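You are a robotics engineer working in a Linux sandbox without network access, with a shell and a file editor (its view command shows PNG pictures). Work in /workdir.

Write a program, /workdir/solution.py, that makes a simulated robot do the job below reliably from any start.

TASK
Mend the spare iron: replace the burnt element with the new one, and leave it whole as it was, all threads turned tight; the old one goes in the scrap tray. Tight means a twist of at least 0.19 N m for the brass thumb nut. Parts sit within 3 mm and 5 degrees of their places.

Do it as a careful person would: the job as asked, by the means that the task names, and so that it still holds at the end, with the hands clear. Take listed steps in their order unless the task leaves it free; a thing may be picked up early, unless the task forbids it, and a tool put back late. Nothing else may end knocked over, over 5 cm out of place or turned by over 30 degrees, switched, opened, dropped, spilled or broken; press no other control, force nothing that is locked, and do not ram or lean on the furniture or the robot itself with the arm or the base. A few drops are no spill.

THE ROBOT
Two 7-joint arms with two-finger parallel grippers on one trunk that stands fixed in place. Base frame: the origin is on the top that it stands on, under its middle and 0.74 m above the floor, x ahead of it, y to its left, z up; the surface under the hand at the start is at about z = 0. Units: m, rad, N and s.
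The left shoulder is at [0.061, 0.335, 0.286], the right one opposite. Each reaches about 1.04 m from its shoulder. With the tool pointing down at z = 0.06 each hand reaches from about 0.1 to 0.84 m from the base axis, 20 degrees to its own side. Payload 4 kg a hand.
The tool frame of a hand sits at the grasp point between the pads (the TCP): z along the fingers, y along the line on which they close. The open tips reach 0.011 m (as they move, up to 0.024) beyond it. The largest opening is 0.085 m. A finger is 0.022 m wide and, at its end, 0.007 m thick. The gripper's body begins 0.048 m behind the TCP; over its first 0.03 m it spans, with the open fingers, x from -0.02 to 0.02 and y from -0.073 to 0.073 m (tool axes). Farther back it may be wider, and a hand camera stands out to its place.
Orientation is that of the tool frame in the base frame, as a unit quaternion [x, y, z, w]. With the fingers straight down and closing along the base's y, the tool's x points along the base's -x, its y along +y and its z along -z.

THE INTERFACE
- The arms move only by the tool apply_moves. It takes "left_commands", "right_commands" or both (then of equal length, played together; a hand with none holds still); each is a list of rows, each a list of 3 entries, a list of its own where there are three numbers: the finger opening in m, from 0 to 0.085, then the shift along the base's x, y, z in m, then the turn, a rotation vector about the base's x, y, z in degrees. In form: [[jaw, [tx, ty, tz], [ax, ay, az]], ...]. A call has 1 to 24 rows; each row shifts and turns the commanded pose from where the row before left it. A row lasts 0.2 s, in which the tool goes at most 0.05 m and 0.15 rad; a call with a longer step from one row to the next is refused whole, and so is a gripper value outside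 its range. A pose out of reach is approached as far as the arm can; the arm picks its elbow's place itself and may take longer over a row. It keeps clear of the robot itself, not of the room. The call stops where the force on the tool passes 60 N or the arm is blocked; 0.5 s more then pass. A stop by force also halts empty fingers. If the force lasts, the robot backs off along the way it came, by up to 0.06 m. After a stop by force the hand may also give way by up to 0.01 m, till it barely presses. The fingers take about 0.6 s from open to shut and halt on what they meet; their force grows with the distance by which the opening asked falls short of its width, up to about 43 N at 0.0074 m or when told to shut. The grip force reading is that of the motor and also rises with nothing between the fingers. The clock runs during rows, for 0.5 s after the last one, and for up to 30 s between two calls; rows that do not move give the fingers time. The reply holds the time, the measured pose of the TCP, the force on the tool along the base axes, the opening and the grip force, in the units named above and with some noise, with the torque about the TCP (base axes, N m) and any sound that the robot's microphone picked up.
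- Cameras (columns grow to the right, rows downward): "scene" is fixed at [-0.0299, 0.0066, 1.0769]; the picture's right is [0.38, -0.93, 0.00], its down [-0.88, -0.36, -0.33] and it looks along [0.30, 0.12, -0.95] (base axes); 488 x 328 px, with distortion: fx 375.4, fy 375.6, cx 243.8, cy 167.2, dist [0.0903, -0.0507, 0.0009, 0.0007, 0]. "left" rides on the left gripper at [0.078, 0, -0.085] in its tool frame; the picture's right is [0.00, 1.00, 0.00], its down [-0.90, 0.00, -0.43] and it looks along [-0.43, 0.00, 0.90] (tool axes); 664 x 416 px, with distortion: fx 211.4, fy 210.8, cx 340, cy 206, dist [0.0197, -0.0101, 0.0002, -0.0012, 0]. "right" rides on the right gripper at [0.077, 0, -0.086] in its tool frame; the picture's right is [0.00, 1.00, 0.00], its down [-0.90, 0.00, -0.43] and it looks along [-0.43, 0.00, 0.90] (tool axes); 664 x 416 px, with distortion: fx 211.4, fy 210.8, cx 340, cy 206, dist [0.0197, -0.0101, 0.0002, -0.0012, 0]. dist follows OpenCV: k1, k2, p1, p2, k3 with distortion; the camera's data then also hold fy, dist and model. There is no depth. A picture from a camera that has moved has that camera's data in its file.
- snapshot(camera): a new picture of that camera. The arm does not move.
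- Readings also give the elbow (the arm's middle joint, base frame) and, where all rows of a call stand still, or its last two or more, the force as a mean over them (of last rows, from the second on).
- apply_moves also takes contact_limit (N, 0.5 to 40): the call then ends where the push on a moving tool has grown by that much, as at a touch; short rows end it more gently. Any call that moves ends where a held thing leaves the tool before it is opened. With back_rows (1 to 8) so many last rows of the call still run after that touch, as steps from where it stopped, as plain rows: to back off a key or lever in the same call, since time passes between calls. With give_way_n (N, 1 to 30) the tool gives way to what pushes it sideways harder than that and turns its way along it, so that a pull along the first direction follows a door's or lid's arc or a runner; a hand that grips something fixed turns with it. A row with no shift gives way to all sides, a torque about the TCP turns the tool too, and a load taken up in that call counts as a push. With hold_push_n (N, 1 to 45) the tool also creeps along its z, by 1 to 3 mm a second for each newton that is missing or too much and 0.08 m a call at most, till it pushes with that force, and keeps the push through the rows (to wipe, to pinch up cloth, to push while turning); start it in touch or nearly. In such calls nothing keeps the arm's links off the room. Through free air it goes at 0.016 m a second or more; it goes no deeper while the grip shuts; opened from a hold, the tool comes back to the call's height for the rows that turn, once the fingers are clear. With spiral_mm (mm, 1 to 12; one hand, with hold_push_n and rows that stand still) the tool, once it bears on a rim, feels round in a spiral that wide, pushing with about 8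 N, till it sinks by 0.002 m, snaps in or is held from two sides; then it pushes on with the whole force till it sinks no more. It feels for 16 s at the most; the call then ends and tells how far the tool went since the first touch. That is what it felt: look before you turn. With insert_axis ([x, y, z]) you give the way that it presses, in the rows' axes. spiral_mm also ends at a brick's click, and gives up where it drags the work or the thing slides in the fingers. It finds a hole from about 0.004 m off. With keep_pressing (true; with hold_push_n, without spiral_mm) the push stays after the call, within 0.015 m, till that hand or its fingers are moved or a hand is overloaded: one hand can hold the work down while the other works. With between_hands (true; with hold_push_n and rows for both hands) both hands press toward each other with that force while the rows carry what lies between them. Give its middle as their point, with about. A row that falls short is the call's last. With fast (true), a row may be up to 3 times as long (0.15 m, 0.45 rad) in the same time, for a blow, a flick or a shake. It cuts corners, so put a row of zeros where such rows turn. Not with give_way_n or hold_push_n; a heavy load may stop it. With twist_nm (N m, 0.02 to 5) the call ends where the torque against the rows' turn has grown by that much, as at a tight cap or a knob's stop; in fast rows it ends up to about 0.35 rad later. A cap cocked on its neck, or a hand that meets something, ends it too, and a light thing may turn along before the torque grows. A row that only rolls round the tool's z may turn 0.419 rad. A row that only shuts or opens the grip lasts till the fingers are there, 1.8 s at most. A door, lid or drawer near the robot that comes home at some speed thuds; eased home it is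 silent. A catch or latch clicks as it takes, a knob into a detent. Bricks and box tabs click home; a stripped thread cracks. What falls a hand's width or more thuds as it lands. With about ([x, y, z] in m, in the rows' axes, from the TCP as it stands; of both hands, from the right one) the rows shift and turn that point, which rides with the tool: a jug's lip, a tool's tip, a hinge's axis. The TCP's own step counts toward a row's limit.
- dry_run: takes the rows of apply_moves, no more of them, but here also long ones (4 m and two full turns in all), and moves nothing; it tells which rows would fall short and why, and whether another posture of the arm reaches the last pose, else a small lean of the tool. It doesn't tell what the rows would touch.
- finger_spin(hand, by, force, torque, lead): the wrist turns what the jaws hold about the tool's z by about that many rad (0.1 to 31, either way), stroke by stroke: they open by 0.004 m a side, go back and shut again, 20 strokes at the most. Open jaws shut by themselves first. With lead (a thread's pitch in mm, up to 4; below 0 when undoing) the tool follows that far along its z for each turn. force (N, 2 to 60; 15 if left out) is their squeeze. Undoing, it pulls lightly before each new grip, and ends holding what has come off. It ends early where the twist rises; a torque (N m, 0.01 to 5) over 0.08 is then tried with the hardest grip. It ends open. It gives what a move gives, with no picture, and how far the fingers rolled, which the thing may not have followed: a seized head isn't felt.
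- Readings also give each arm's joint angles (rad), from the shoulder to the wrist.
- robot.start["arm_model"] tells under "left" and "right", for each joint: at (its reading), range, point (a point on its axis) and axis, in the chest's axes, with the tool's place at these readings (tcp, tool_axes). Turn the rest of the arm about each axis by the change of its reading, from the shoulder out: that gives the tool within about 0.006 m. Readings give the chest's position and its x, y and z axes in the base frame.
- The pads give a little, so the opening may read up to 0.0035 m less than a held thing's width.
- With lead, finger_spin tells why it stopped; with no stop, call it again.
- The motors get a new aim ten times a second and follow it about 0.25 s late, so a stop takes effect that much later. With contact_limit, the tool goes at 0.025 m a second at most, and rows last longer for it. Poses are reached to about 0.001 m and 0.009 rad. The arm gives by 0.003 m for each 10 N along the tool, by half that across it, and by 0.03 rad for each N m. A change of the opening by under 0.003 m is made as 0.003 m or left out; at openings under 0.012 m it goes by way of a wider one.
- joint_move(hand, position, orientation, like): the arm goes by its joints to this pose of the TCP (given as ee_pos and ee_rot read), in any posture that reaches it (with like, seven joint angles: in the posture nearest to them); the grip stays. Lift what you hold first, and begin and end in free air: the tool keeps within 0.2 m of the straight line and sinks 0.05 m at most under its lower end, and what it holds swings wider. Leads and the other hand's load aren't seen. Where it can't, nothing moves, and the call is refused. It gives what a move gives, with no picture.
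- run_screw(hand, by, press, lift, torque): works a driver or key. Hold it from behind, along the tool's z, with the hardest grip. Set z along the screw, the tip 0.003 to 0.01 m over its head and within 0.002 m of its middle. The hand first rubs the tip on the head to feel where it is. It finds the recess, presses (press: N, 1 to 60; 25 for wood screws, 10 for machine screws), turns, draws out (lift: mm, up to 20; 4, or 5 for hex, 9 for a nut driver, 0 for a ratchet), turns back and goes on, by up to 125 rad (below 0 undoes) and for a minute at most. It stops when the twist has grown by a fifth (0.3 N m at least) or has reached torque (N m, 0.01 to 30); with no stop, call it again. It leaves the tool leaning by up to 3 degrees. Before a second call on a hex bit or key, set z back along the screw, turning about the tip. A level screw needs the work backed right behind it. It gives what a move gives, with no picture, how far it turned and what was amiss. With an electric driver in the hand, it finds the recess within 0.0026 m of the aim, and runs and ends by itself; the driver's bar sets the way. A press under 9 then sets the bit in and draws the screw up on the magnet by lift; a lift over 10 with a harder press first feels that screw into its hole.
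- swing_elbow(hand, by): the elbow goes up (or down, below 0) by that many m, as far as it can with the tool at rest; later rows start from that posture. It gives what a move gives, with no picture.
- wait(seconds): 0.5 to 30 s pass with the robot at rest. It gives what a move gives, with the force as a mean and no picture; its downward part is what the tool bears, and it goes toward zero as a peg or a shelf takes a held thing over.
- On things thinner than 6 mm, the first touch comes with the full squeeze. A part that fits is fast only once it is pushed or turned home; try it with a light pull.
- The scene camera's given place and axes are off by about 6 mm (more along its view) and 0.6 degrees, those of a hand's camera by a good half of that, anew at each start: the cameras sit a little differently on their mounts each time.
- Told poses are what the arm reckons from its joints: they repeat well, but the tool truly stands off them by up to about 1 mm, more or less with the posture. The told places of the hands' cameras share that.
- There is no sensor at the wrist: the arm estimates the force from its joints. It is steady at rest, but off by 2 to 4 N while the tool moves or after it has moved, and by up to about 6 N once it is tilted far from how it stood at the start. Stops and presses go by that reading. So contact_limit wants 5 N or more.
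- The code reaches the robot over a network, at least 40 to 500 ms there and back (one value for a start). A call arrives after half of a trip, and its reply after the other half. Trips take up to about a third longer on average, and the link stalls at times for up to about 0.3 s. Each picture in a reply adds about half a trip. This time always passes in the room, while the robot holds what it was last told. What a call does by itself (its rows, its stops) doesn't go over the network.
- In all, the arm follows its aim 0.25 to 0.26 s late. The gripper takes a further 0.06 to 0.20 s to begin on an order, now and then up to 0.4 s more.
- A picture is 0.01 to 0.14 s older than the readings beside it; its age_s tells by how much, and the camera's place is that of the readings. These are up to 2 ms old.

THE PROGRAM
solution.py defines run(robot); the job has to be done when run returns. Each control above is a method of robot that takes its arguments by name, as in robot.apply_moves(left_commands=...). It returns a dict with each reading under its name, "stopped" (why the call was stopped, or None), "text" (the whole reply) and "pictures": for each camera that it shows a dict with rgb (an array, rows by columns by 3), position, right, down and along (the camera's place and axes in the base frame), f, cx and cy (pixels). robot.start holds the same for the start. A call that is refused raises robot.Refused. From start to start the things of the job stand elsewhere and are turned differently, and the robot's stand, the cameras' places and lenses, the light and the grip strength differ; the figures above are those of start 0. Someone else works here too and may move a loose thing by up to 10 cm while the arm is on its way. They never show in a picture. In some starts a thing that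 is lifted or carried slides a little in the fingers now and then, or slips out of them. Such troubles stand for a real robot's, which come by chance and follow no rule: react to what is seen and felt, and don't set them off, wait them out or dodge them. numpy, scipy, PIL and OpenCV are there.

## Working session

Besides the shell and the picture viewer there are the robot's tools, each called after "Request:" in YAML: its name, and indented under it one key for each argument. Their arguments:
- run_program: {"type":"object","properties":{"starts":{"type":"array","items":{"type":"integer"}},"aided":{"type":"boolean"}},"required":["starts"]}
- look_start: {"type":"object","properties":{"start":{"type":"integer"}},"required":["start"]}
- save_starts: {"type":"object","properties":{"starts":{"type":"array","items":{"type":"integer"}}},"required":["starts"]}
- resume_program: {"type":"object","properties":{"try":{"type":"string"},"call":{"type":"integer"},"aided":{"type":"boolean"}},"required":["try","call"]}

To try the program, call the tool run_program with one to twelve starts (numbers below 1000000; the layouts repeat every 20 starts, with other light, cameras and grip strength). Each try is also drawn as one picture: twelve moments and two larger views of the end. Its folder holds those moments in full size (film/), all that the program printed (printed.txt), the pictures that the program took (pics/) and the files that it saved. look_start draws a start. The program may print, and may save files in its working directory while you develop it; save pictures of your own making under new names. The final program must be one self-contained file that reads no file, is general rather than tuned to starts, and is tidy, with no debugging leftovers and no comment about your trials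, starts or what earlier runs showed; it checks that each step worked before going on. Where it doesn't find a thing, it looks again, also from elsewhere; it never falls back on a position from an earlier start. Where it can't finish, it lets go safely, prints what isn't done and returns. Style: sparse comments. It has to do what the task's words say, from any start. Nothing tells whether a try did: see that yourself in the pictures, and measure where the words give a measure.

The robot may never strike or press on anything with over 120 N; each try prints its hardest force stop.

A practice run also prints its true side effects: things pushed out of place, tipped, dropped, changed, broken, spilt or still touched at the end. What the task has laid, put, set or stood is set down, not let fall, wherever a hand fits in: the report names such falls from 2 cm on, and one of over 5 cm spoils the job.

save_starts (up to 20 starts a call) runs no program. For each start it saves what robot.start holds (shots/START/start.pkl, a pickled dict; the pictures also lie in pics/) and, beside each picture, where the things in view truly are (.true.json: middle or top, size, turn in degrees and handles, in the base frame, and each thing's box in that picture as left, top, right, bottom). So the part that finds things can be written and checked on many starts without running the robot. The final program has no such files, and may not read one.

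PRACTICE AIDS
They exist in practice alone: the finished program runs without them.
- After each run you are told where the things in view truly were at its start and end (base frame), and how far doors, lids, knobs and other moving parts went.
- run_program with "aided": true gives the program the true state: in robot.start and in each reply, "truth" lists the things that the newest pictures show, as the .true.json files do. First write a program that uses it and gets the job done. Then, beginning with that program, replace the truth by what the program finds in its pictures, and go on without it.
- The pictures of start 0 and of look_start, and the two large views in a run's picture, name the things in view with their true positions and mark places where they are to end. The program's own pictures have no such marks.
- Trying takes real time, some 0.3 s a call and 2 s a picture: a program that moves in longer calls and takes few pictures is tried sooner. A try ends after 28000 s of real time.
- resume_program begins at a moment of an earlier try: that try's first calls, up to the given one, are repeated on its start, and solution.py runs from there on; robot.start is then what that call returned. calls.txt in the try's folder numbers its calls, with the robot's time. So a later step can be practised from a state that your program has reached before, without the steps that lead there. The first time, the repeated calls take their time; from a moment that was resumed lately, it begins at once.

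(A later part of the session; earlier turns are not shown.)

```bash
cd /workdir && cat src/e_arm.py
```

```text
# ---------------------------------------------------------------- the arms

DOWN = np.diag([-1.0, 1.0, -1.0])
UPPER_ARM, FOREARM, HAND, TIPS = 0.4208, 0.3143, 0.3095, 0.024
TRAVEL_HEIGHT, WIDE_OPEN = 0.18, 0.085
STILL = [0.0, 0.0, 0.0]
HAND_CORNERS = np.array([(x, side * y, z) for side in (1, -1)
                         for x, y, z in ((0, 0.03, 0.02), (0, 0.075, -0.048), (0.1, 0.02, -0.07))])


def hand_at(point, yaw, tilt=0):
    return Pose(point, rot_z(yaw) @ rot_y(tilt) @ DOWN)


def grip_on(part, turn=0, tilt=0):
    """The hand's pose in the part's frame. Unturned, the camera is on the heel's side; tilt leans away from it."""
    lean = np.radians(tilt)
    tips = part.grip + rot_z(turn) @ [-0.006 * np.tan(lean), 0, 0.011 * abs(np.sin(lean))]
    return hand_at(tips, turn, tilt) @ Pose([0, 0, -TIPS])


def hand_points(opening):
    """Corners of the gripper, its camera and the wrist, in the tool frame."""
    wrist = [(x, y, z) for z in (-0.1, -0.15, -0.2, -0.25) for x, y in circle(0, 0, 0.048, 6)]
    camera = [(x, y, -0.07) for x in (0.06, 0.1) for y in (-0.025, 0, 0.025)]
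    return np.vstack([*gripper_bodies(opening), wrist, camera])


def resting(nut, hold):
    """The most upright pose on the table in which a nut held like this can be let go, and its drawbacks."""
    options = []
    for tilt in range(-30, 46, 5):
        hand = hand_at(STILL, 0, tilt)
        pose = hand @ hold
        floor, attitude = nut.at(pose)[0][:, 2].min(), 90 * round(pose.tilt / 90)
        fall = max(0, floor + 0.002 - hand.at([[-0.011, 0, TIPS], [0.011, 0, TIPS]])[:, 2].min())
        options.append((pose.moved((fall - floor) * UP),
                        attitude / 60 + ((pose.tilt - attitude) / 22) ** 4 + abs(pose.tilt - attitude) / 100 + 0.1 * fall / MM + abs(tilt) / 600))
    return min(options, key=lambda option: option[1])


def nut_grips():
    """Grips across a nut's rim from any side and by its faces, each with its worth."""
    ways = [hand_at(NUT_HEAD, 0, tilt) for tilt in range(0, 360, 15)]
    ways += [Pose(0.007 * UP, rot([side * np.pi / 2, 0, 0]) @ DOWN) for side in (1, -1)]
    head = NUT_HEAD + np.outer(np.linspace(-0.005, 0.005, 11), UP)
    for way, x, z in itertools.product(ways, (0, -3, 3, -6, 6), (5, 3, 1, -1, -2)):
        grip = way @ Pose([x * MM, 0, z * MM - TIPS])
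        across, _, deep = grip.inv().at(head).T
        covered = np.clip(np.minimum(0.011 - abs(across), TIPS - deep) / 0.003, 0, 1).mean()
        if covered > 0.3:
            yield grip, 0.8 * covered - 0.02 * abs(x) - resting(NUTS[0], grip.inv())[1]


def azimuth(v):
    return np.degrees(np.arctan2(v[1], v[0]))


def gap(a, b):
    """The distance and the angle between two poses."""
    return np.linalg.norm(a.p - b.p), np.degrees(np.linalg.norm(rotvec(a.R @ b.R.T)))


def near(a, b, distance, angle):
    return all(np.less(gap(a, b), (distance, angle)))


def between(a, b, share):
    return Pose(a.p + (b.p - a.p) * share, rot(rotvec(b.R @ a.R.T) * share) @ a.R)


def line(a, b, step=0.04):
    distance, angle = gap(a, b)
    count = int(max(distance / step, angle / 7.5)) + 1
    return [between(a, b, s) for s in np.arange(1, count + 1) / count]


def within_reach(wrist):
    """Places of the wrist, from the shoulder, that are easy to reach and near these."""
    x, y, z = wrist.T
    least = np.sqrt(np.maximum(0.27 ** 2, 0.37 ** 2 - (z - UPPER_ARM) ** 2))
    most = np.sqrt(np.maximum(0.68 ** 2 - z ** 2, 0.16))
    scale = np.clip(np.hypot(x, y), least, most) / np.hypot(x, y)
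    return np.array([x * scale, y * scale, z]).T


def rows_along(places, turns):
    """Poses along a finely sampled way, a row's length apart."""
    angles = np.degrees((turns[1:] * turns[:-1].inv()).magnitude())
    effort = np.cumsum([0, *np.maximum(np.linalg.norm(np.diff(places, axis=0), axis=1) / 0.038, angles / 7) + 1e-6])
    marks = np.linspace(0, effort[-1], int(effort[-1]) + 2)
    points = np.array([np.interp(marks, effort, column) for column in places.T]).T
    return [Pose(point, R) for point, R in zip(points, Slerp(effort, turns)(marks).as_matrix())]


class Arm:
    """One arm. pose is where the hand is measured to be, aim where it was told to go."""

    def __init__(self, robot, side):
        self.robot, self.side = robot, side
        self.sign = 1 if side == 'left' else -1
        points = np.array(robot.start['arm_model'][side]['point'])
        self.shoulder = robot.start['chest position'] + np.array([*points[0, :2], points[1, 2]])
        self.mount = np.zeros(6)
        self.load, self.hold, self.girth = None, None, None
        self.balks = 0
        self.note(robot.start)
        self.aim, self.jaw = self.pose, min(self.width, WIDE_OPEN)

    def note(self, reply):
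        def reading(name):
            return np.array(reply[f'{self.side}_{name}'], float)

        self.pose = Pose(reading('ee_pos'), Rotation.from_quat(reading('ee_rot')).as_matrix())
        self.width, self.joints, self.elbow = float(reading('grip_width')), reading('joint angles'), reading('elbow')
        self.force = reading('mean force' if f'{self.side}_mean force' in reply else 'wrist_force')

    def call(self, control, aim=None, **arguments):
        """Runs one of the robot's controls, which should end at the aim. Returns why it was stopped, if it was."""
        try:
            reply = getattr(self.robot, control)(**arguments)
        except self.robot.Refused as refusal:
            raise Trouble(f'the robot refused: {refusal}') from None
        self.note(reply)
        self.aim = aim if aim and not reply['stopped'] and near(aim, self.pose, 0.0025, 2) else self.pose
        return reply['stopped']

    def wrist(self, pose):
        return pose.p - HAND * pose.R[:, 2] - self.shoulder

    def roll(self, pose):
        """How far the hand is rolled from the middle of its range."""
        return (pose.yaw - azimuth(self.wrist(pose))) % 360 - 180

    def rolled(self, point, roll):
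        return hand_at(point, azimuth(point - self.shoulder) + roll - 180)

    def comfort(self, *poses):
        """1 where all the poses are easy to reach, 0 at the arm's limits. An arm that has balked grows warier."""
        worst, other = np.inf, np.array([0.02, -2 * self.shoulder[1]])
        for pose in poses:
            wrist = self.wrist(pose)
            stretch, fold = np.linalg.norm(wrist), np.linalg.norm(wrist - UPPER_ARM * UP)
            nearest = wrist[:2] * np.clip(other @ wrist[:2] / (wrist[:2] @ wrist[:2]), 0, 1)
            twist, pitch, roll = np.abs(np.degrees(self.posture(pose)[4:]))
            pitch = max(pitch, np.degrees(self.posture(self.eased(pose.at_height(TRAVEL_HEIGHT)))[5]))
            worst = min(worst, (stretch - 0.24) / 0.07, (0.72 - stretch) / 0.07, (fold - 0.32) / 0.06,
                        (np.linalg.norm(other - nearest) - 0.11) / 0.05,
                        (100 - twist) / 25, (114 - pitch) / 12, (172 - roll) / 25)
        return min(1.0, worst - 0.25 * min(self.balks, 2))

    def eased(self, pose):
        """A pose near this one that is easy to reach."""
        pose = pose.moved(within_reach(self.wrist(pose)) - self.wrist(pose))
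        roll = self.roll(pose)
        return pose.turned(np.clip(roll, -165, 165) - roll)

    def posture(self, pose):
        """The joint angles with the elbow up."""
        wrist, a, b = self.wrist(pose), UPPER_ARM, FOREARM
        stretch = min(0.73, max(0.2, np.linalg.norm(wrist), abs(wrist[2])))
        lean = np.arccos(wrist[2] / stretch) - np.arccos((a * a + stretch ** 2 - b * b) / (2 * a * stretch))
        bend = np.pi - np.arccos((a * a + b * b - stretch ** 2) / (2 * a * b))
        turn = np.arctan2(wrist[1], wrist[0])
        hand = (rot(turn * UP) @ rot([0, lean + bend, 0])).T @ pose.R
        twist, pitch, roll = np.arctan2(hand[1, 2], hand[0, 2]), np.arccos(hand[2, 2]), np.arctan2(hand[2, 1], hand[2, 0])
        return np.array([-self.sign * turn, lean, 0, bend, self.sign * twist, pitch, -self.sign * roll])

    def follow(self, path, **options):
        """Moves through the poses, one to a row. Returns why it was stopped, if it was."""
        for first in range(0, len(path), 24):
            poses = [self.aim] + path[first:first + 24]
            shifts = np.diff(np.round([pose.p - self.aim.p for pose in poses], 4), axis=0).round(4)
            turns = [np.degrees(rotvec(b.R @ a.R.T)).round(3) for a, b in zip(poses, poses[1:])]
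            rows = [[self.jaw, shift.tolist(), turn.tolist()] for shift, turn in zip(shifts, turns)]
            stopped = self.call('apply_moves', poses[-1], **{f'{self.side}_commands': rows}, **options)
            if stopped:
                return stopped
            if shifts.any() or np.any(turns):
                self.aim = between(self.aim, self.pose, 0.2)
            if not near(self.aim, poses[-1], 0.012, 2):
                return 'it fell short'
        return None

    def glide(self, path):
        stopped = self.follow(path)
        if stopped:
            self.check_load()
            self.balks += 1
            raise Trouble(f'the {self.side} arm was stopped: {stopped}')

    def go(self, target, step=0.04):
        for _ in range(3):
            self.glide(line(self.aim, target, step))
            if near(self.pose, target, 0.0025, 2):
                return
        self.balks += 1
        raise Trouble(f'the {self.side} arm falls short of {target.p.round(3)}')

    def feel(self, target, limit=8):
        """Goes to the target unless it touches something twice at the same place. Returns how far it fell short."""
        last = None
        for _ in range(5):
            start, way = self.aim, target.p - self.aim.p
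            if not self.follow(line(start, target, 0.004), contact_limit=limit):
                return 0.0
            self.check_load()
            self.aim = between(start, target, np.clip((self.pose.p - start.p) @ way / (way @ way), 0, 1))
            short = np.linalg.norm(target.p - self.aim.p)
            if short < 0.002 or last is not None and abs(short - last) < 0.0015:
                break
            last = short
            self.rise(-0.003 * np.sign(way[2]))
        return short

    def rise(self, height, step=0.02):
        self.glide(line(self.aim, self.aim.moved(height * UP), step))

    def back_off(self, distance):
        self.glide(line(self.aim, self.aim @ Pose([0, 0, -distance]), 0.02))

    def spin(self, degrees):
        count = int(abs(degrees) / 23) + 1
        self.glide([self.aim.turned(degrees * (k + 1) / count) for k in range(count)])

    def route(self, target, height, detour):
        """The hand's places and orientations on a way round the shoulder at this height.

        detour moves two points of the straight way: the wrist along x, y and z, and the roll.
        """
        roll = self.roll(self.aim)
        roll += 360 * round((-self.sign * np.degrees(self.joints[6]) - roll) / 360)
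        knots = np.linspace([*self.wrist(self.aim), roll], [*self.wrist(target), self.roll(target)], 4)
        knots[1:3] = (knots[1:3] + detour).clip([0.1, -1, -1, -165], [1, 1, 1, 165])
        s = np.linspace(0, 1, 91)
        way = np.array([np.interp(s, np.linspace(0, 1, 4), column) for column in knots.T]).T
        leans = Slerp([0, 1], Rotation.from_matrix([end.turned(-end.yaw).R for end in (self.aim, target)]))(s)
        way[:, 2] = np.maximum(way[:, 2], height - HAND * leans.apply(UP)[:, 2] - self.shoulder[2])
        wrists = within_reach(way[:, :3])
        turns = Rotation.from_rotvec(np.outer(azimuth(wrists.T) + way[:, 3] - 180, UP), degrees=True) * leans
        return self.shoulder + wrists + HAND * turns.apply(UP), turns

    def raise_elbow(self):
        low = self.shoulder[2] + UPPER_ARM * np.cos(self.posture(self.pose)[1]) - self.elbow[2]
        if low > 0.015:
            self.call('swing_elbow', hand=self.side, by=float(low))

    def contorted(self):
        return self.joints[5] < 0 or self.joints[1] < 0 < self.posture(self.pose)[1]

    def unfold(self):
        """Brings the raised arm into an easy posture."""
        target = hand_at([0.38, self.sign * 0.35, 0.25], 180)
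        try:
            self.call('joint_move', hand=self.side, position=target.p.tolist(), like=self.posture(target).tolist(),
                      orientation=Rotation.from_matrix(target.R).as_quat().tolist())
        except Trouble:
            self.go(self.eased(target.at_height(self.pose.p[2])))

    def straighten(self):
        """Takes the empty hand up, easing the wrist if it has to, and unfolds the arm."""
        above = self.aim.at_height(0.25)
        if self.follow(line(self.aim, above, 0.02)):
            yaw = above.yaw + 0.25 * self.sign * np.degrees(self.joints[6])
            self.follow(line(self.aim, self.eased(hand_at(above.p, yaw))))
        if self.pose.p[2] > 0.2:
            self.unfold()

    def grip(self, jaw):
        if jaw != self.jaw:
            self.jaw = float(jaw)
            self.follow([self.aim])

    def weigh(self):
        self.follow([self.aim] * 3)
        return self.force[2]

    def check_load(self):
        if self.load and abs(self.width - self.girth) > 0.006:
            raise Trouble(f'the {self.load.name} slipped')

    def look(self):
        picture = self.robot.snapshot(camera=self.side)['pictures'][self.side]
        return View(picture, self.pose, self.width, self.mount)
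```

```bash
cd /workdir && cat src/f_bench.py
```

```text
# ---------------------------------------------------------------- the bench

LOOKOUTS = [(0.35, 0.33), (0.35, -0.33), (0.33, 0.1), (0.33, -0.1), (0.26, -0.6), (0.26, 0.6)]
MAP_MIDDLE, MAP_REACH, MAP_STEP = np.array([0.3, 0.0, 0.0]), 0.7, 0.002
WIDEST_DETOUR = np.array([0.1, 0.1, 0, 90])
NUT_GRIPS = list(nut_grips())


def cell(points):
    """The rows and columns of points in the table's map."""
    index = ((np.asarray(points)[..., :2] - MAP_MIDDLE[:2] + MAP_REACH) / MAP_STEP).round().astype(int)
    index = index.clip(0, round(2 * MAP_REACH / MAP_STEP))
    return index[..., 1], index[..., 0]


def paint(image, points, value):
    cv2.fillConvexPoly(image, cv2.convexHull(np.stack(cell(points)[::-1], 1).astype(np.int32)), value)


def distances(image):
    return cv2.distanceTransform(image.astype(np.uint8), cv2.DIST_L2, 5) * MAP_STEP


def in_sight(heights, eye, point):
    ray = np.linspace(point, eye, 60)
    return np.all(heights[cell(ray)] < ray[:, 2])


def sunk(points, places, turns, heights):
    """How deep these points of a thing lie in what is under them, for each of many poses."""
    points = places[:, None] + points @ turns.inv().as_matrix()
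    return np.quantile(heights[cell(points)] - points[..., 2], 0.97, axis=1)


def apart(part, a, b):
    """The farthest that a point of the part lies between two poses."""
    if part in NUTS:
        return np.linalg.norm(a.p - b.p)
    return np.linalg.norm(a.at(part.footprint) - b.at(part.footprint), axis=1).max()


class Bench:
    """Knows where things are, and moves them."""

    def __init__(self, robot):
        self.arms = [Arm(robot, 'left'), Arm(robot, 'right')]
        self.busy = None
        self.lost = None
        self.where = {}
        self.iron = None
        self.table = np.ones((cell([9, 9])[0] + 1,) * 2, np.uint8)

    def use(self, arm):
        other, self.busy = self.busy, arm
        if other not in (None, arm):
            self.travel(other, hand_at([0.26, other.sign * 0.66, 0.24], other.sign * 60 - 180))
        return arm

    def heights(self, held=None, margin=0.0):
        """A map of how high things stand. What is neither table nor known is taken to rise steeply."""
        image = np.minimum(0.3, 3 * distances(1 - self.table))
        image[:, :cell(MAP_MIDDLE + 0.1)[1]] = 0
        bodies = [body for part, pose in self.where.items() if part is not held for body in part.at(pose)]
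        bodies += [base * [1, 1, 0] + prism(circle(0, 0, 60), 0, 400) for base in [UP] + [a.shoulder for a in self.arms]]
        if self.iron:
            bodies += [self.iron.at(body) for body in SOLE_BODIES]
        for body in sorted(bodies, key=lambda body: body[:, 2].max()):
            paint(image, body, body[:, 2].max())
        return cv2.dilate(image, disc(margin / MAP_STEP))

    def travel(self, arm, target):
        """Takes the hand and its load over everything to the target; a load stays as low as is safe."""
        if near(arm.aim.at_height(0), target.at_height(0), 0.02, 20):
            return arm.go(target)
        if arm.contorted() and not arm.load:
            arm.straighten()
        corners, levels = HAND_CORNERS, [TRAVEL_HEIGHT]
        if arm.load:
            corners = np.vstack([corners, arm.hold.at(arm.load.spots)])
            levels = max(-(corners @ end.R[2]).min() for end in (arm.aim, target)) + np.array([0.085, 0.12, 0.15])
        heights = self.heights(arm.load, 0.025)
        best = np.inf, None, None
        for k, level in sorted(itertools.product(range(300), levels), key=lambda way: way[0] + 2500 * way[1]):
            places, turns = arm.route(target, level, CHANCE.normal(size=(2, 4)) * WIDEST_DETOUR * k / 300)
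            points = places[:, None] + corners @ turns.inv().as_matrix()
            strides = np.linalg.norm(np.gradient(points, axis=0), axis=2) / 0.004
            depth = np.max(strides * (heights[cell(points)] + 0.012 - points[..., 2]).clip(0), 1).sum()
            if depth < 0.9 * best[0]:
                best = depth, places, turns
            if depth < 0.01:
                break
        path = [arm.aim] + rows_along(*best[1:])
        arm.glide([pose for a, b in zip(path, path[1:]) for pose in line(a, b)])
        arm.raise_elbow()
        if not near(arm.pose, target, 0.002, 1.5):
            arm.go(target)

    def lookouts(self, point):
        """Views of the table from over a point, then from one place after another."""
        for x, y in [point[:2], *sorted(LOOKOUTS, key=lambda spot: np.hypot(*(point[:2] - spot)))]:
            arm = self.use(min(self.arms, key=lambda arm: abs(y - arm.shoulder[1]) - 0.3 * (arm is self.busy)))
            arm.grip(WIDE_OPEN)
            self.travel(arm, arm.eased(hand_at([np.clip(x, 0.2, 0.36), y, 0.2], 180)))
            yield arm.look()

    def handiest(self, *points):
        """The arm that works best at all these points."""
        return max(self.arms, key=lambda arm: 0.05 * (arm is self.busy) + arm.comfort(
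            *(arm.rolled(point + height * UP, 0) for point in points for height in (TIPS, 0.08))))

    def look_round(self, point, height):
        """Views of a point from three sides, from this height over it or as much more as keeps the hand clear."""
        arm, views = self.use(self.handiest(point)), []
        arm.grip(WIDE_OPEN)
        heights = self.heights(margin=0.02)
        for roll in (-115, 0, 115):
            hand = arm.eased(arm.rolled(point + height * UP, roll))
            points = hand.at(hand_points(WIDE_OPEN))
            self.travel(arm, hand.moved(np.clip(heights[cell(points)] + 0.015 - points[:, 2], 0, 0.12).max() * UP))
            views.append(arm.look())
        return views

    def survey(self):
        views = {}
        for arm in self.arms:
            arm.unfold()
            views[arm] = [arm.look()]
        self.busy = self.arms[0]
        seen = [view for own in views.values() for view in own]
        more = self.lookouts(MAP_MIDDLE)
        while not (found := candidates(seen, MAT, 0, MAP_MIDDLE, 0.35, range(0, 180, 4))):
            seen.append(next(more, None))
            if seen[-1] is None:
                raise Trouble('the mat is nowhere to be seen')
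        self.where = {MAT: found[0][0]}
        for arm in self.arms[::-1]:
            self.calibrate(self.use(arm), views[arm])
        self.iron = self.iron_on(self.where[MAT], views[self.busy][1:], COVER.shape, COVER.seat)
        if self.iron is None:
            raise Trouble('the iron is not on its mat')
        for part in (BURNT, PLATE, COVER, *NUTS):
            self.where[part] = self.home(part)
        seen = [view for own in views.values() for view in own]
        for part in (TRAY, NEW):
            if not self.pick_out(part, seen):
                self.search(part)
        self.map_table(seen)

    def calibrate(self, arm, views):
        for _ in range(3):
            mat = self.where[MAT]
            for shift, yaw, tilt in (((0, -0.02, 0.18), -90, 0), ((0.05, 0, 0.19), 180, 20), ((0, 0.03, 0.18), 95, 0)):
                self.travel(arm, arm.eased(hand_at(mat.p + shift, yaw, tilt)))
                views.append(arm.look())
            found = candidates(views[-3:], MAT, 0, mat.p, 0.15, range(0, 180, 2))
            if found:
                mount, self.where[MAT], met = calibrate(views, found[0][0])
                if met > 120:
                    arm.mount = mount
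                    return
            del views[1:]
        raise Trouble(f'the {arm.side} camera does not make out the mat')

    @staticmethod
    def iron_on(mat, views, shape, z):
        best = max((settle(views, shape, mat @ Pose([0, 0, 0], yaw=yaw) @ Pose([-0.103, 0, z]), FLAT) for yaw in (0, 180)),
                   key=lambda result: result[1])
        return best[0].level(SOLE_TOP) if best[1] > 0.45 else None

    def find_iron(self):
        shape, z = (COVER.shape, COVER.seat) if self.on_iron(COVER) else (SOLE, SOLE_TOP)
        for view in self.lookouts(self.iron.at(COVER.middle)):
            result = settle([view], shape, self.iron.at_height(z), FLAT)
            if not sure(result):
                turns = Rotation.from_rotvec(np.outer(CHANCE.normal(self.iron.yaw, 15, 20000), UP), degrees=True)
                middles = self.iron.at_height(z).at(COVER.middle + CHANCE.uniform(-0.11, 0.11, (20000, 3)) * [1, 1, 0])
                results = rummage([view], shape, middles - turns.apply(COVER.middle), turns, FLAT)
                result = max(results, key=lambda result: result[1] * min(result[2], 0.4))
            if sure(result):
                mat = self.where[MAT]
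                self.move_iron(result[0])
                if self.refit(MAT, [view]) is None:
                    self.where[MAT] = mat
                return
        raise Trouble('the iron is nowhere to be seen')

    def move_iron(self, pose):
        """Brings the iron's pose up to date, and with it that of all that is on it."""
        pose = pose.level(SOLE_TOP)
        for part in [part for part in self.where if part is MAT or part is not TRAY and self.on_iron(part)]:
            self.where[part] = pose @ self.iron.inv() @ self.where[part]
        self.iron = pose

    def home(self, part):
        """The part's place on the iron."""
        hole = HOLES[NUTS.index(part)] if part in NUTS else HOLES[0]
        return (self.iron @ Pose(hole)).at_height(part.seat)

    def on_iron(self, part):
        return apart(part, self.where[part], self.home(part)) < 0.012 and self.where[part].tilt < 20

    def hide(self, views, parts):
        bodies = [body for part in parts for body in part.at(self.where[part], 0.008)]
        return [view.without(bodies) for view in views]

    def map_table(self, views):
        """Marks where the table is, bare or under the known things."""
        bare = colour_map(self.hide(views, self.where), 'bare', 0, MAP_MIDDLE, MAP_REACH, MAP_STEP)[0]
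        table = (bare > 0.1).astype(np.uint8)
        for part, pose in self.where.items():
            paint(table, part.at(pose, 0.015)[0], 1)
        table = cv2.morphologyEx(cv2.medianBlur(table, 5), cv2.MORPH_OPEN, disc(0.015 / MAP_STEP))
        regions = cv2.connectedComponents(table)[1]
        self.table = (regions == regions[cell(self.where[MAT].p)]).astype(np.uint8)

    def pick_out(self, part, views):
        """Looks for the part lying flat, all over these views."""
        def clarity(view):
            points = pose.at(part.shape.points)
            return view.shows(view.project(points)).mean() ** 2 / np.linalg.norm(points.mean(0) - view.camera.p)

        others = [other for other in self.where if other not in (part, MAT) and (other is not TRAY or part is not BURNT)]
        yaws = range(0, 180 if part is TRAY else 360, 4)
        results = []
        for pose, score in candidates(self.hide(views, others), part, 0, MAP_MIDDLE, 0.6, yaws):
            view = max(views, key=clarity)
            result = self.match(part, [view], pose) if score > 0.35 else (pose, 0, 0)
            if sure(result) and result[2] > 0.35 and not self.mistaken(part, result[0], view):
                results.append((score + result[1], result[0]))
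                if score + result[1] > 1.4:
                    break
        if results:
            self.where[part] = max(results, key=lambda result: result[0])[1]
        return bool(results)

    def make_out(self, part, views):
        """Looks for a large part round its last place, lying flat or leaning in any way on what is there."""
        outer, last, count = self.heights(part), self.where[part], 40000
        inner = cv2.erode(outer, disc(4))
        angles = CHANCE.uniform(-1, 1, (count, 3)) * [0, 45, 80] * CHANCE.random((count, 1)) ** 0.5
        angles[:, 0] = CHANCE.normal(last.yaw, 12, count)
        turns = Rotation.from_euler('ZYX', angles, degrees=True)
        places = last.at(part.middle) + CHANCE.normal(0, 0.025, (count, 3)) - turns.apply(part.middle)
        for k, heights in enumerate((inner, outer)):
            places[k::2, 2] += sunk(part.border, places[k::2], turns[k::2], heights)
        places[:, 2] += CHANCE.uniform(-0.15, 0.045, count).clip(0)
        results = [result for result in rummage(views, part.shape, places, turns, FALLEN)
                   if sunk(part.border, result[0].p[None], Rotation.from_matrix(result[0].R[None]), inner) < 0.005]
        poses = [max(results, key=lambda result: result[1])[0]] if results else []
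        poses += [self.where[part]] if self.pick_out(part, views) else []
        result = max((self.match(part, views, pose) for pose in poses), key=lambda result: result[1], default=(None, 0, 0))
        if sure(result, 0.52):
            self.where[part] = result[0]
        return sure(result, 0.52)

    def spot_nut(self, nut, views):
        """Takes a close look at whatever brass these views show."""
        heights, found, tried = self.heights(nut), [], []
        for view in self.hide(views, [other for other in NUTS if other is not nut]):
            for z in (0.005, nut.seat):
                found += [(score, pose.p) for pose, score in candidates([view], nut, z, MAP_MIDDLE, 0.6, [0])
                          if self.table[cell(pose.p)] and (heights[cell(pose.p)] > 0.04) == (z > 0.04)]
        for _, point in sorted(found, key=lambda entry: -entry[0]):
            if len(tried) < 3 and all(np.linalg.norm(point - other) > 0.02 for other in tried):
                tried.append(point)
                if self.inspect(nut, self.look_round(point, 0.08), point):
                    return True
        return False

    def inspect(self, nut, views, point):
        """Works out where exactly a nut lies near the point, and which way up."""
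        def brassiness(pose):
            return np.mean([overlap(view, image, [pose.at(body) for body in NUT_BODIES]) for view, image in zip(views, brass)])

        heights = self.heights(nut)
        clear = [view for view in views if in_sight(heights, view.camera.p, point + 0.02 * UP)]
        views = clear if len(clear) > 1 else views
        brass = [colour_tests(view, view.rgb.astype(np.float32))['brass'] for view in views]
        tilts = CHANCE.choice([0, 90, 90, 180], 12000) + CHANCE.normal(0, 25, 12000) * (CHANCE.random(12000) < 0.4)
        turns = Rotation.from_euler('ZY', np.transpose([CHANCE.uniform(0, 360, 12000), tilts]), degrees=True)
        places = point + NUT_HEAD + CHANCE.normal(0, 0.007, (12000, 3)) - turns.apply(NUT_HEAD)
        places[::2, 2] += sunk(np.vstack(NUT_BODIES), places[::2], turns[::2], cv2.erode(heights, disc(2)))
        results = rummage(views, nut.shape, places, turns, TUMBLED)
        self.all = [(r[0], r[1], brassiness(r[0])) for r in results]
        pose = max(results, key=lambda result: result[1] + 2 * brassiness(result[0]))[0]
        attitude = 90 * round(pose.tilt / 90)
        turn = rot_z(azimuth(pose.R[:, 2])) @ rot_y(attitude if abs(pose.tilt - attitude) < 12 else pose.tilt)
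        result = self.match(nut, views, Pose(pose.at(NUT_HEAD), turn) @ Pose(-NUT_HEAD))
        self.dbg = result[1] + brassiness(result[0]) / 2, len(views)
        found = sure(result) and gap(result[0], self.where[NUTS[nut is NUTS[0]]])[0] > 0.012
        if found:
            self.where[nut] = result[0]
        return found

    @staticmethod
    def mistaken(part, pose, view):
        """Whether what lies there has the colour of the other element."""
        if part not in (BURNT, NEW):
            return False
        scorched = colour_map([view], 'scorched', pose.p[2], pose.at(part.middle), 0.025, 0.002)[0].mean()
        return scorched < -0.5 if part is BURNT else scorched > 0.5

    def search(self, part):
        """Looks for the part round its last place, then all over the table."""
        point = self.where[part].at(part.middle) * [1, 1, 0] if part in self.where else MAP_MIDDLE
        fresh, views, lookouts = self.look_round(point, 0.2), [], self.lookouts(point)
        if part in self.where and part not in (TRAY, *NUTS) and self.make_out(part, fresh):
            return
        while fresh:
            views += fresh
            if self.spot_nut(part, fresh) if part in NUTS else self.pick_out(part, views):
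                return
            fresh = list(itertools.islice(lookouts, 1))
        raise Trouble(f'the {part.name} is nowhere to be seen')

    def free_spot(self, arm, wish, *grips):
        """The place nearest to the wish where the load has room, and so has the hand in this grip and these others."""
        part = arm.load
        heights, low = self.heights(part, 0.012), distances((self.heights(part) < 0.001) & (self.table > 0))
        ticks = np.arange(-0.5, 0.5, 0.005)
        shifts = np.array([(x, y, 0) for x in ticks for y in ticks if abs(x) < 0.3])
        shifts = shifts[np.argsort(np.linalg.norm(shifts, axis=1))]
        for turn in (0, 45, -45, 90, -90, 135, -135, 180):
            place = Pose(wish.at(part.middle), yaw=turn) @ Pose(-wish.at(part.middle)) @ wish
            hands = [place @ grip for grip in (arm.hold.inv(), *grips)]
            points = np.vstack([hand.at(hand_points(arm.girth + 0.022)) for hand in hands])
            room = shifts[low[cell(place.at(part.spots) + shifts[:, None])].min(1) > 0.015]
            for shift in room[np.all(heights[cell(points + room[:, None])] <= (points[:, 2] - 0.01).clip(0), 1)]:
                if arm.comfort(*(hand.moved(shift + z * UP) for hand in hands for z in (0, 0.06))) > 0.4:
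                    return place.moved(shift)
        raise Trouble(f'there is no room for the {part.name}')

    def plan(self, part, targets, turns=(0,), tilts=(0,)):
        """The arm, grip and target that make the easiest way from where the part lies, and whether that way is open."""
        def merit(arm, turn, tilt, target):
            grip = grip_on(part, turn, tilt)
            ends = [pose @ grip for pose in (self.where[part], target)]
            comfort = arm.comfort(*ends, *(end.moved(0.055 * UP) for end in ends))
            points = ends[0].at(hand_points(part.girth(grip) + 0.022))
            room = min(0, np.min(points[:, 2] + 0.005 - heights[cell(points)]))
            ease = min(comfort, 0.5) + 0.1 * comfort - 0.012 * abs(tilt) - 0.02 * bool(turn) + 0.03 * (arm is self.busy)
            return comfort > 0.05, room, ease

        heights = self.heights(part, 0.008)
        best = max(itertools.product(self.arms, turns, tilts, targets), key=lambda option: merit(*option))
        return best[0], grip_on(part, *best[1:3]), best[3], merit(*best)[:2] == (True, 0)

    def plan_nut(self, nut, handy):
        """The arm and grip, with room for the fingers, that best let the nut be stood upright."""
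        def merit(option):
            grip, worth, arm = option
            hand = self.where[nut] @ grip
            points = hand.at(hand_points(nut.girth(grip) + 0.012))
            clash = sum(cost * np.any(heights[cell(points)] + 0.0025 > points[:, 2]) for heights, cost in maps)
            return (worth - clash + 4 * min(0.4, arm.comfort(hand, hand.moved(0.055 * UP))) + 0.3 * (arm is handy)
                    + hand.tilt / 600 - abs(arm.roll(hand)) / 2000)

        maps = [(self.heights(nut, margin), cost) for margin, cost in ((0, 6), (0.002, 1.8), (0.006, 0.15))]
        grips = [(Pose(STILL, turn) @ grip, worth) for turn in map(rot_z, range(0, 360, 15)) for grip, worth in NUT_GRIPS]
        grip, _, arm = max(((grip, worth, arm) for grip, worth in grips if (self.where[nut] @ grip).tilt > 148
                            for arm in self.arms), key=merit)
        return arm, grip

    @staticmethod
    def match(part, views, pose):
        """Fits the part as it was, or else as leaning otherwise. Returns what fit does."""
        if part in NUTS:
            return settle(views, part.shape, pose, UPRIGHT)
        if part is COVER:
            views = [view.without([pose.at(COVER_BAR)]) for view in views]
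        result = settle(views, part.shape, pose, LEVEL)
        if 0.25 < result[1] < 0.7:
            loose = settle(views, part.shape, pose, LOOSE)
            result = loose if loose[1] > result[1] + 0.12 else result
        pose = result[0] if result[0].tilt > 2 else result[0].level(result[0].at(part.grip * [1, 1, 0])[2])
        return pose, *result[1:]

    def refit(self, part, views):
        """Brings the part's pose up to date. Returns how far it has moved, or None if it is not there."""
        before = self.where[part]
        result = self.match(part, views, before)
        moved = apart(part, before, result[0])
        if not sure(result):
            return 0.0 if sure(result, 0.42) and moved < 0.002 else None
        self.where[part] = result[0]
        return moved

    def take(self, arm, part, grip):
        """Grips the part. Returns False if it has turned up somewhere else instead."""
        self.use(arm).grip(part.girth(grip) + (0.012 if part in NUTS else 0.022))
        for distance in (0.05, 0.0):
            for _ in range(3):
                target = self.where[part] @ grip @ Pose([0, 0, -distance])
                if distance:
                    self.travel(arm, target)
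                elif arm.feel(target) > 0.003:
                    arm.back_off(0.05)
                    self.lost = part
                    raise Trouble(f'something is in the way of the {part.name}')
                moved = self.refit(part, [arm.look()])
                if moved is None or moved > 0.008:
                    arm.back_off(0.05 - distance)
                    if moved is None or part in NUTS:
                        self.search(part)
                    return False
                if moved < 0.004 if distance else near(arm.pose, self.where[part] @ grip, 0.0015, 1):
                    break
        arm.grip(0)
        if abs(arm.width - part.girth(grip)) > 0.004:
            arm.grip(part.girth(grip) + 0.012)
            arm.back_off(0.05)
            self.lost = part
            raise Trouble(f'the fingers missed the {part.name}')
        arm.load, arm.hold, arm.girth = part, grip.inv(), arm.width
        return True

    def check_hold(self, arm):
        """Measures how the part sits in the fingers, where it may have slid down or tipped. Returns its pose."""
        def merit(result):
            return (result[1] - 0.35) * result[2]

        arm.check_load()
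        part, view, hand = arm.load, arm.look(), arm.pose
        if part in NUTS:
            fits = (settle([view], part.held, (hand @ arm.hold).moved(-slide * MM * UP), (2, 2, 2, 0.5, 0.5, 0.01), 0.003)
                    for slide in (0, 3, 6, 9, -3))
        else:
            view = view.without(self.where[MAT].at(bar) for bar in MAT_RIM)
            spread = (3, 2, 2, 3 if part is COVER else 0.1, 3, 1)
            fits = (fit([view], part.held, (hand @ Pose(STILL, rot_y(tip)) @ arm.hold).moved(-slide * MM * UP), spread, (4, 3, 2, 2))
                    for slide in (0, 4, 8, 12, 16, 20, -5) for tip in (0, -2, 2, -4, 4, -7, 7))
        result = next(fits)
        while result[1] < (0.72 if part in NUTS else 0.8) and (other := next(fits, None)):
            result = other if merit(other) > merit(result) + 0.015 else result
        if not sure(result):
            raise Trouble(f'the {part.name} is not where the fingers should hold it')
        arm.hold = hand.inv() @ result[0]
        self.where[part] = result[0]
        return result[0]

    def clearing(self, arm):
        """How far the load has to rise to clear the studs, or else what it lies on."""
        body = arm.load.at(arm.pose @ arm.hold)[0]
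        by_studs = np.linalg.norm((self.iron.at(HOLES)[:, None] - body)[..., :2], axis=2).min() < 0.05
        return (STUD_TOP + 0.015 if by_studs else 0.04) - body[:, 2].min()

    def lift(self, arm):
        part, start, height = arm.load, arm.aim, max(0.018, self.clearing(arm))
        covers = part is PLATE and self.on_iron(part)
        if arm.feel(start.moved(0.015 * UP), 20) > 0.003:
            self.put_back(arm, start)
            raise Trouble(f'the {part.name} is stuck')
        if covers and self.element_clings(arm):
            self.put_back(arm, start)
            raise Trouble(f'the element clings to the {part.name}')
        arm.rise(height - 0.015, 0.008)
        self.check_hold(arm)

    def element_clings(self, arm):
        """Whether the element's block, seen through the plate's window, has come up with the plate."""
        view, plate = arm.look(), arm.pose @ arm.hold
        stayed, followed = (fit([view], BLOCK, plate.at_height(z), (1, 1, 1, 0.01, 0.01, 0.01), (4, 3, 2, 2))[1]
                            for z in (SOLE_TOP, plate.p[2] - 0.003))
        return followed > max(stayed + 0.1, 0.6)

    def put_back(self, arm, start):
        arm.feel(start)
        self.release(arm)

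    def release(self, arm):
        part, arm.load = arm.load, None
        self.where[part] = arm.pose @ arm.hold
        arm.grip(arm.width + (0.008 if part in NUTS else 0.014))
        arm.back_off(0.05)

    def carry(self, arm, target, height):
        """Brings the load to this height over the target pose and measures the hold there."""
        self.travel(arm, self.hand_for(arm, target, height))
        self.check_hold(arm)

    @staticmethod
    def hand_for(arm, target, height=0.0):
        return (target @ arm.hold.inv()).moved(height * UP)

    def set_down(self, arm, target):
        part = arm.load
        self.carry(arm, target, 0.04)
        arm.go(self.hand_for(arm, target, 0.037))
        short = arm.feel(self.hand_for(arm, target, -0.001))
        if short > 0.005 and (self.check_hold(arm).at(part.middle) - target.at(part.middle))[2] > 0.004:
            paint(self.table, part.at(target)[0], 0)
            raise Trouble(f'something lies where the {part.name} was to go')
        self.release(arm)
        self.where[part] = target
        if target.tilt > 20 or arm.pose.tilt < 140 or self.refit(part, [arm.look()]) is None:
            self.search(part)
```

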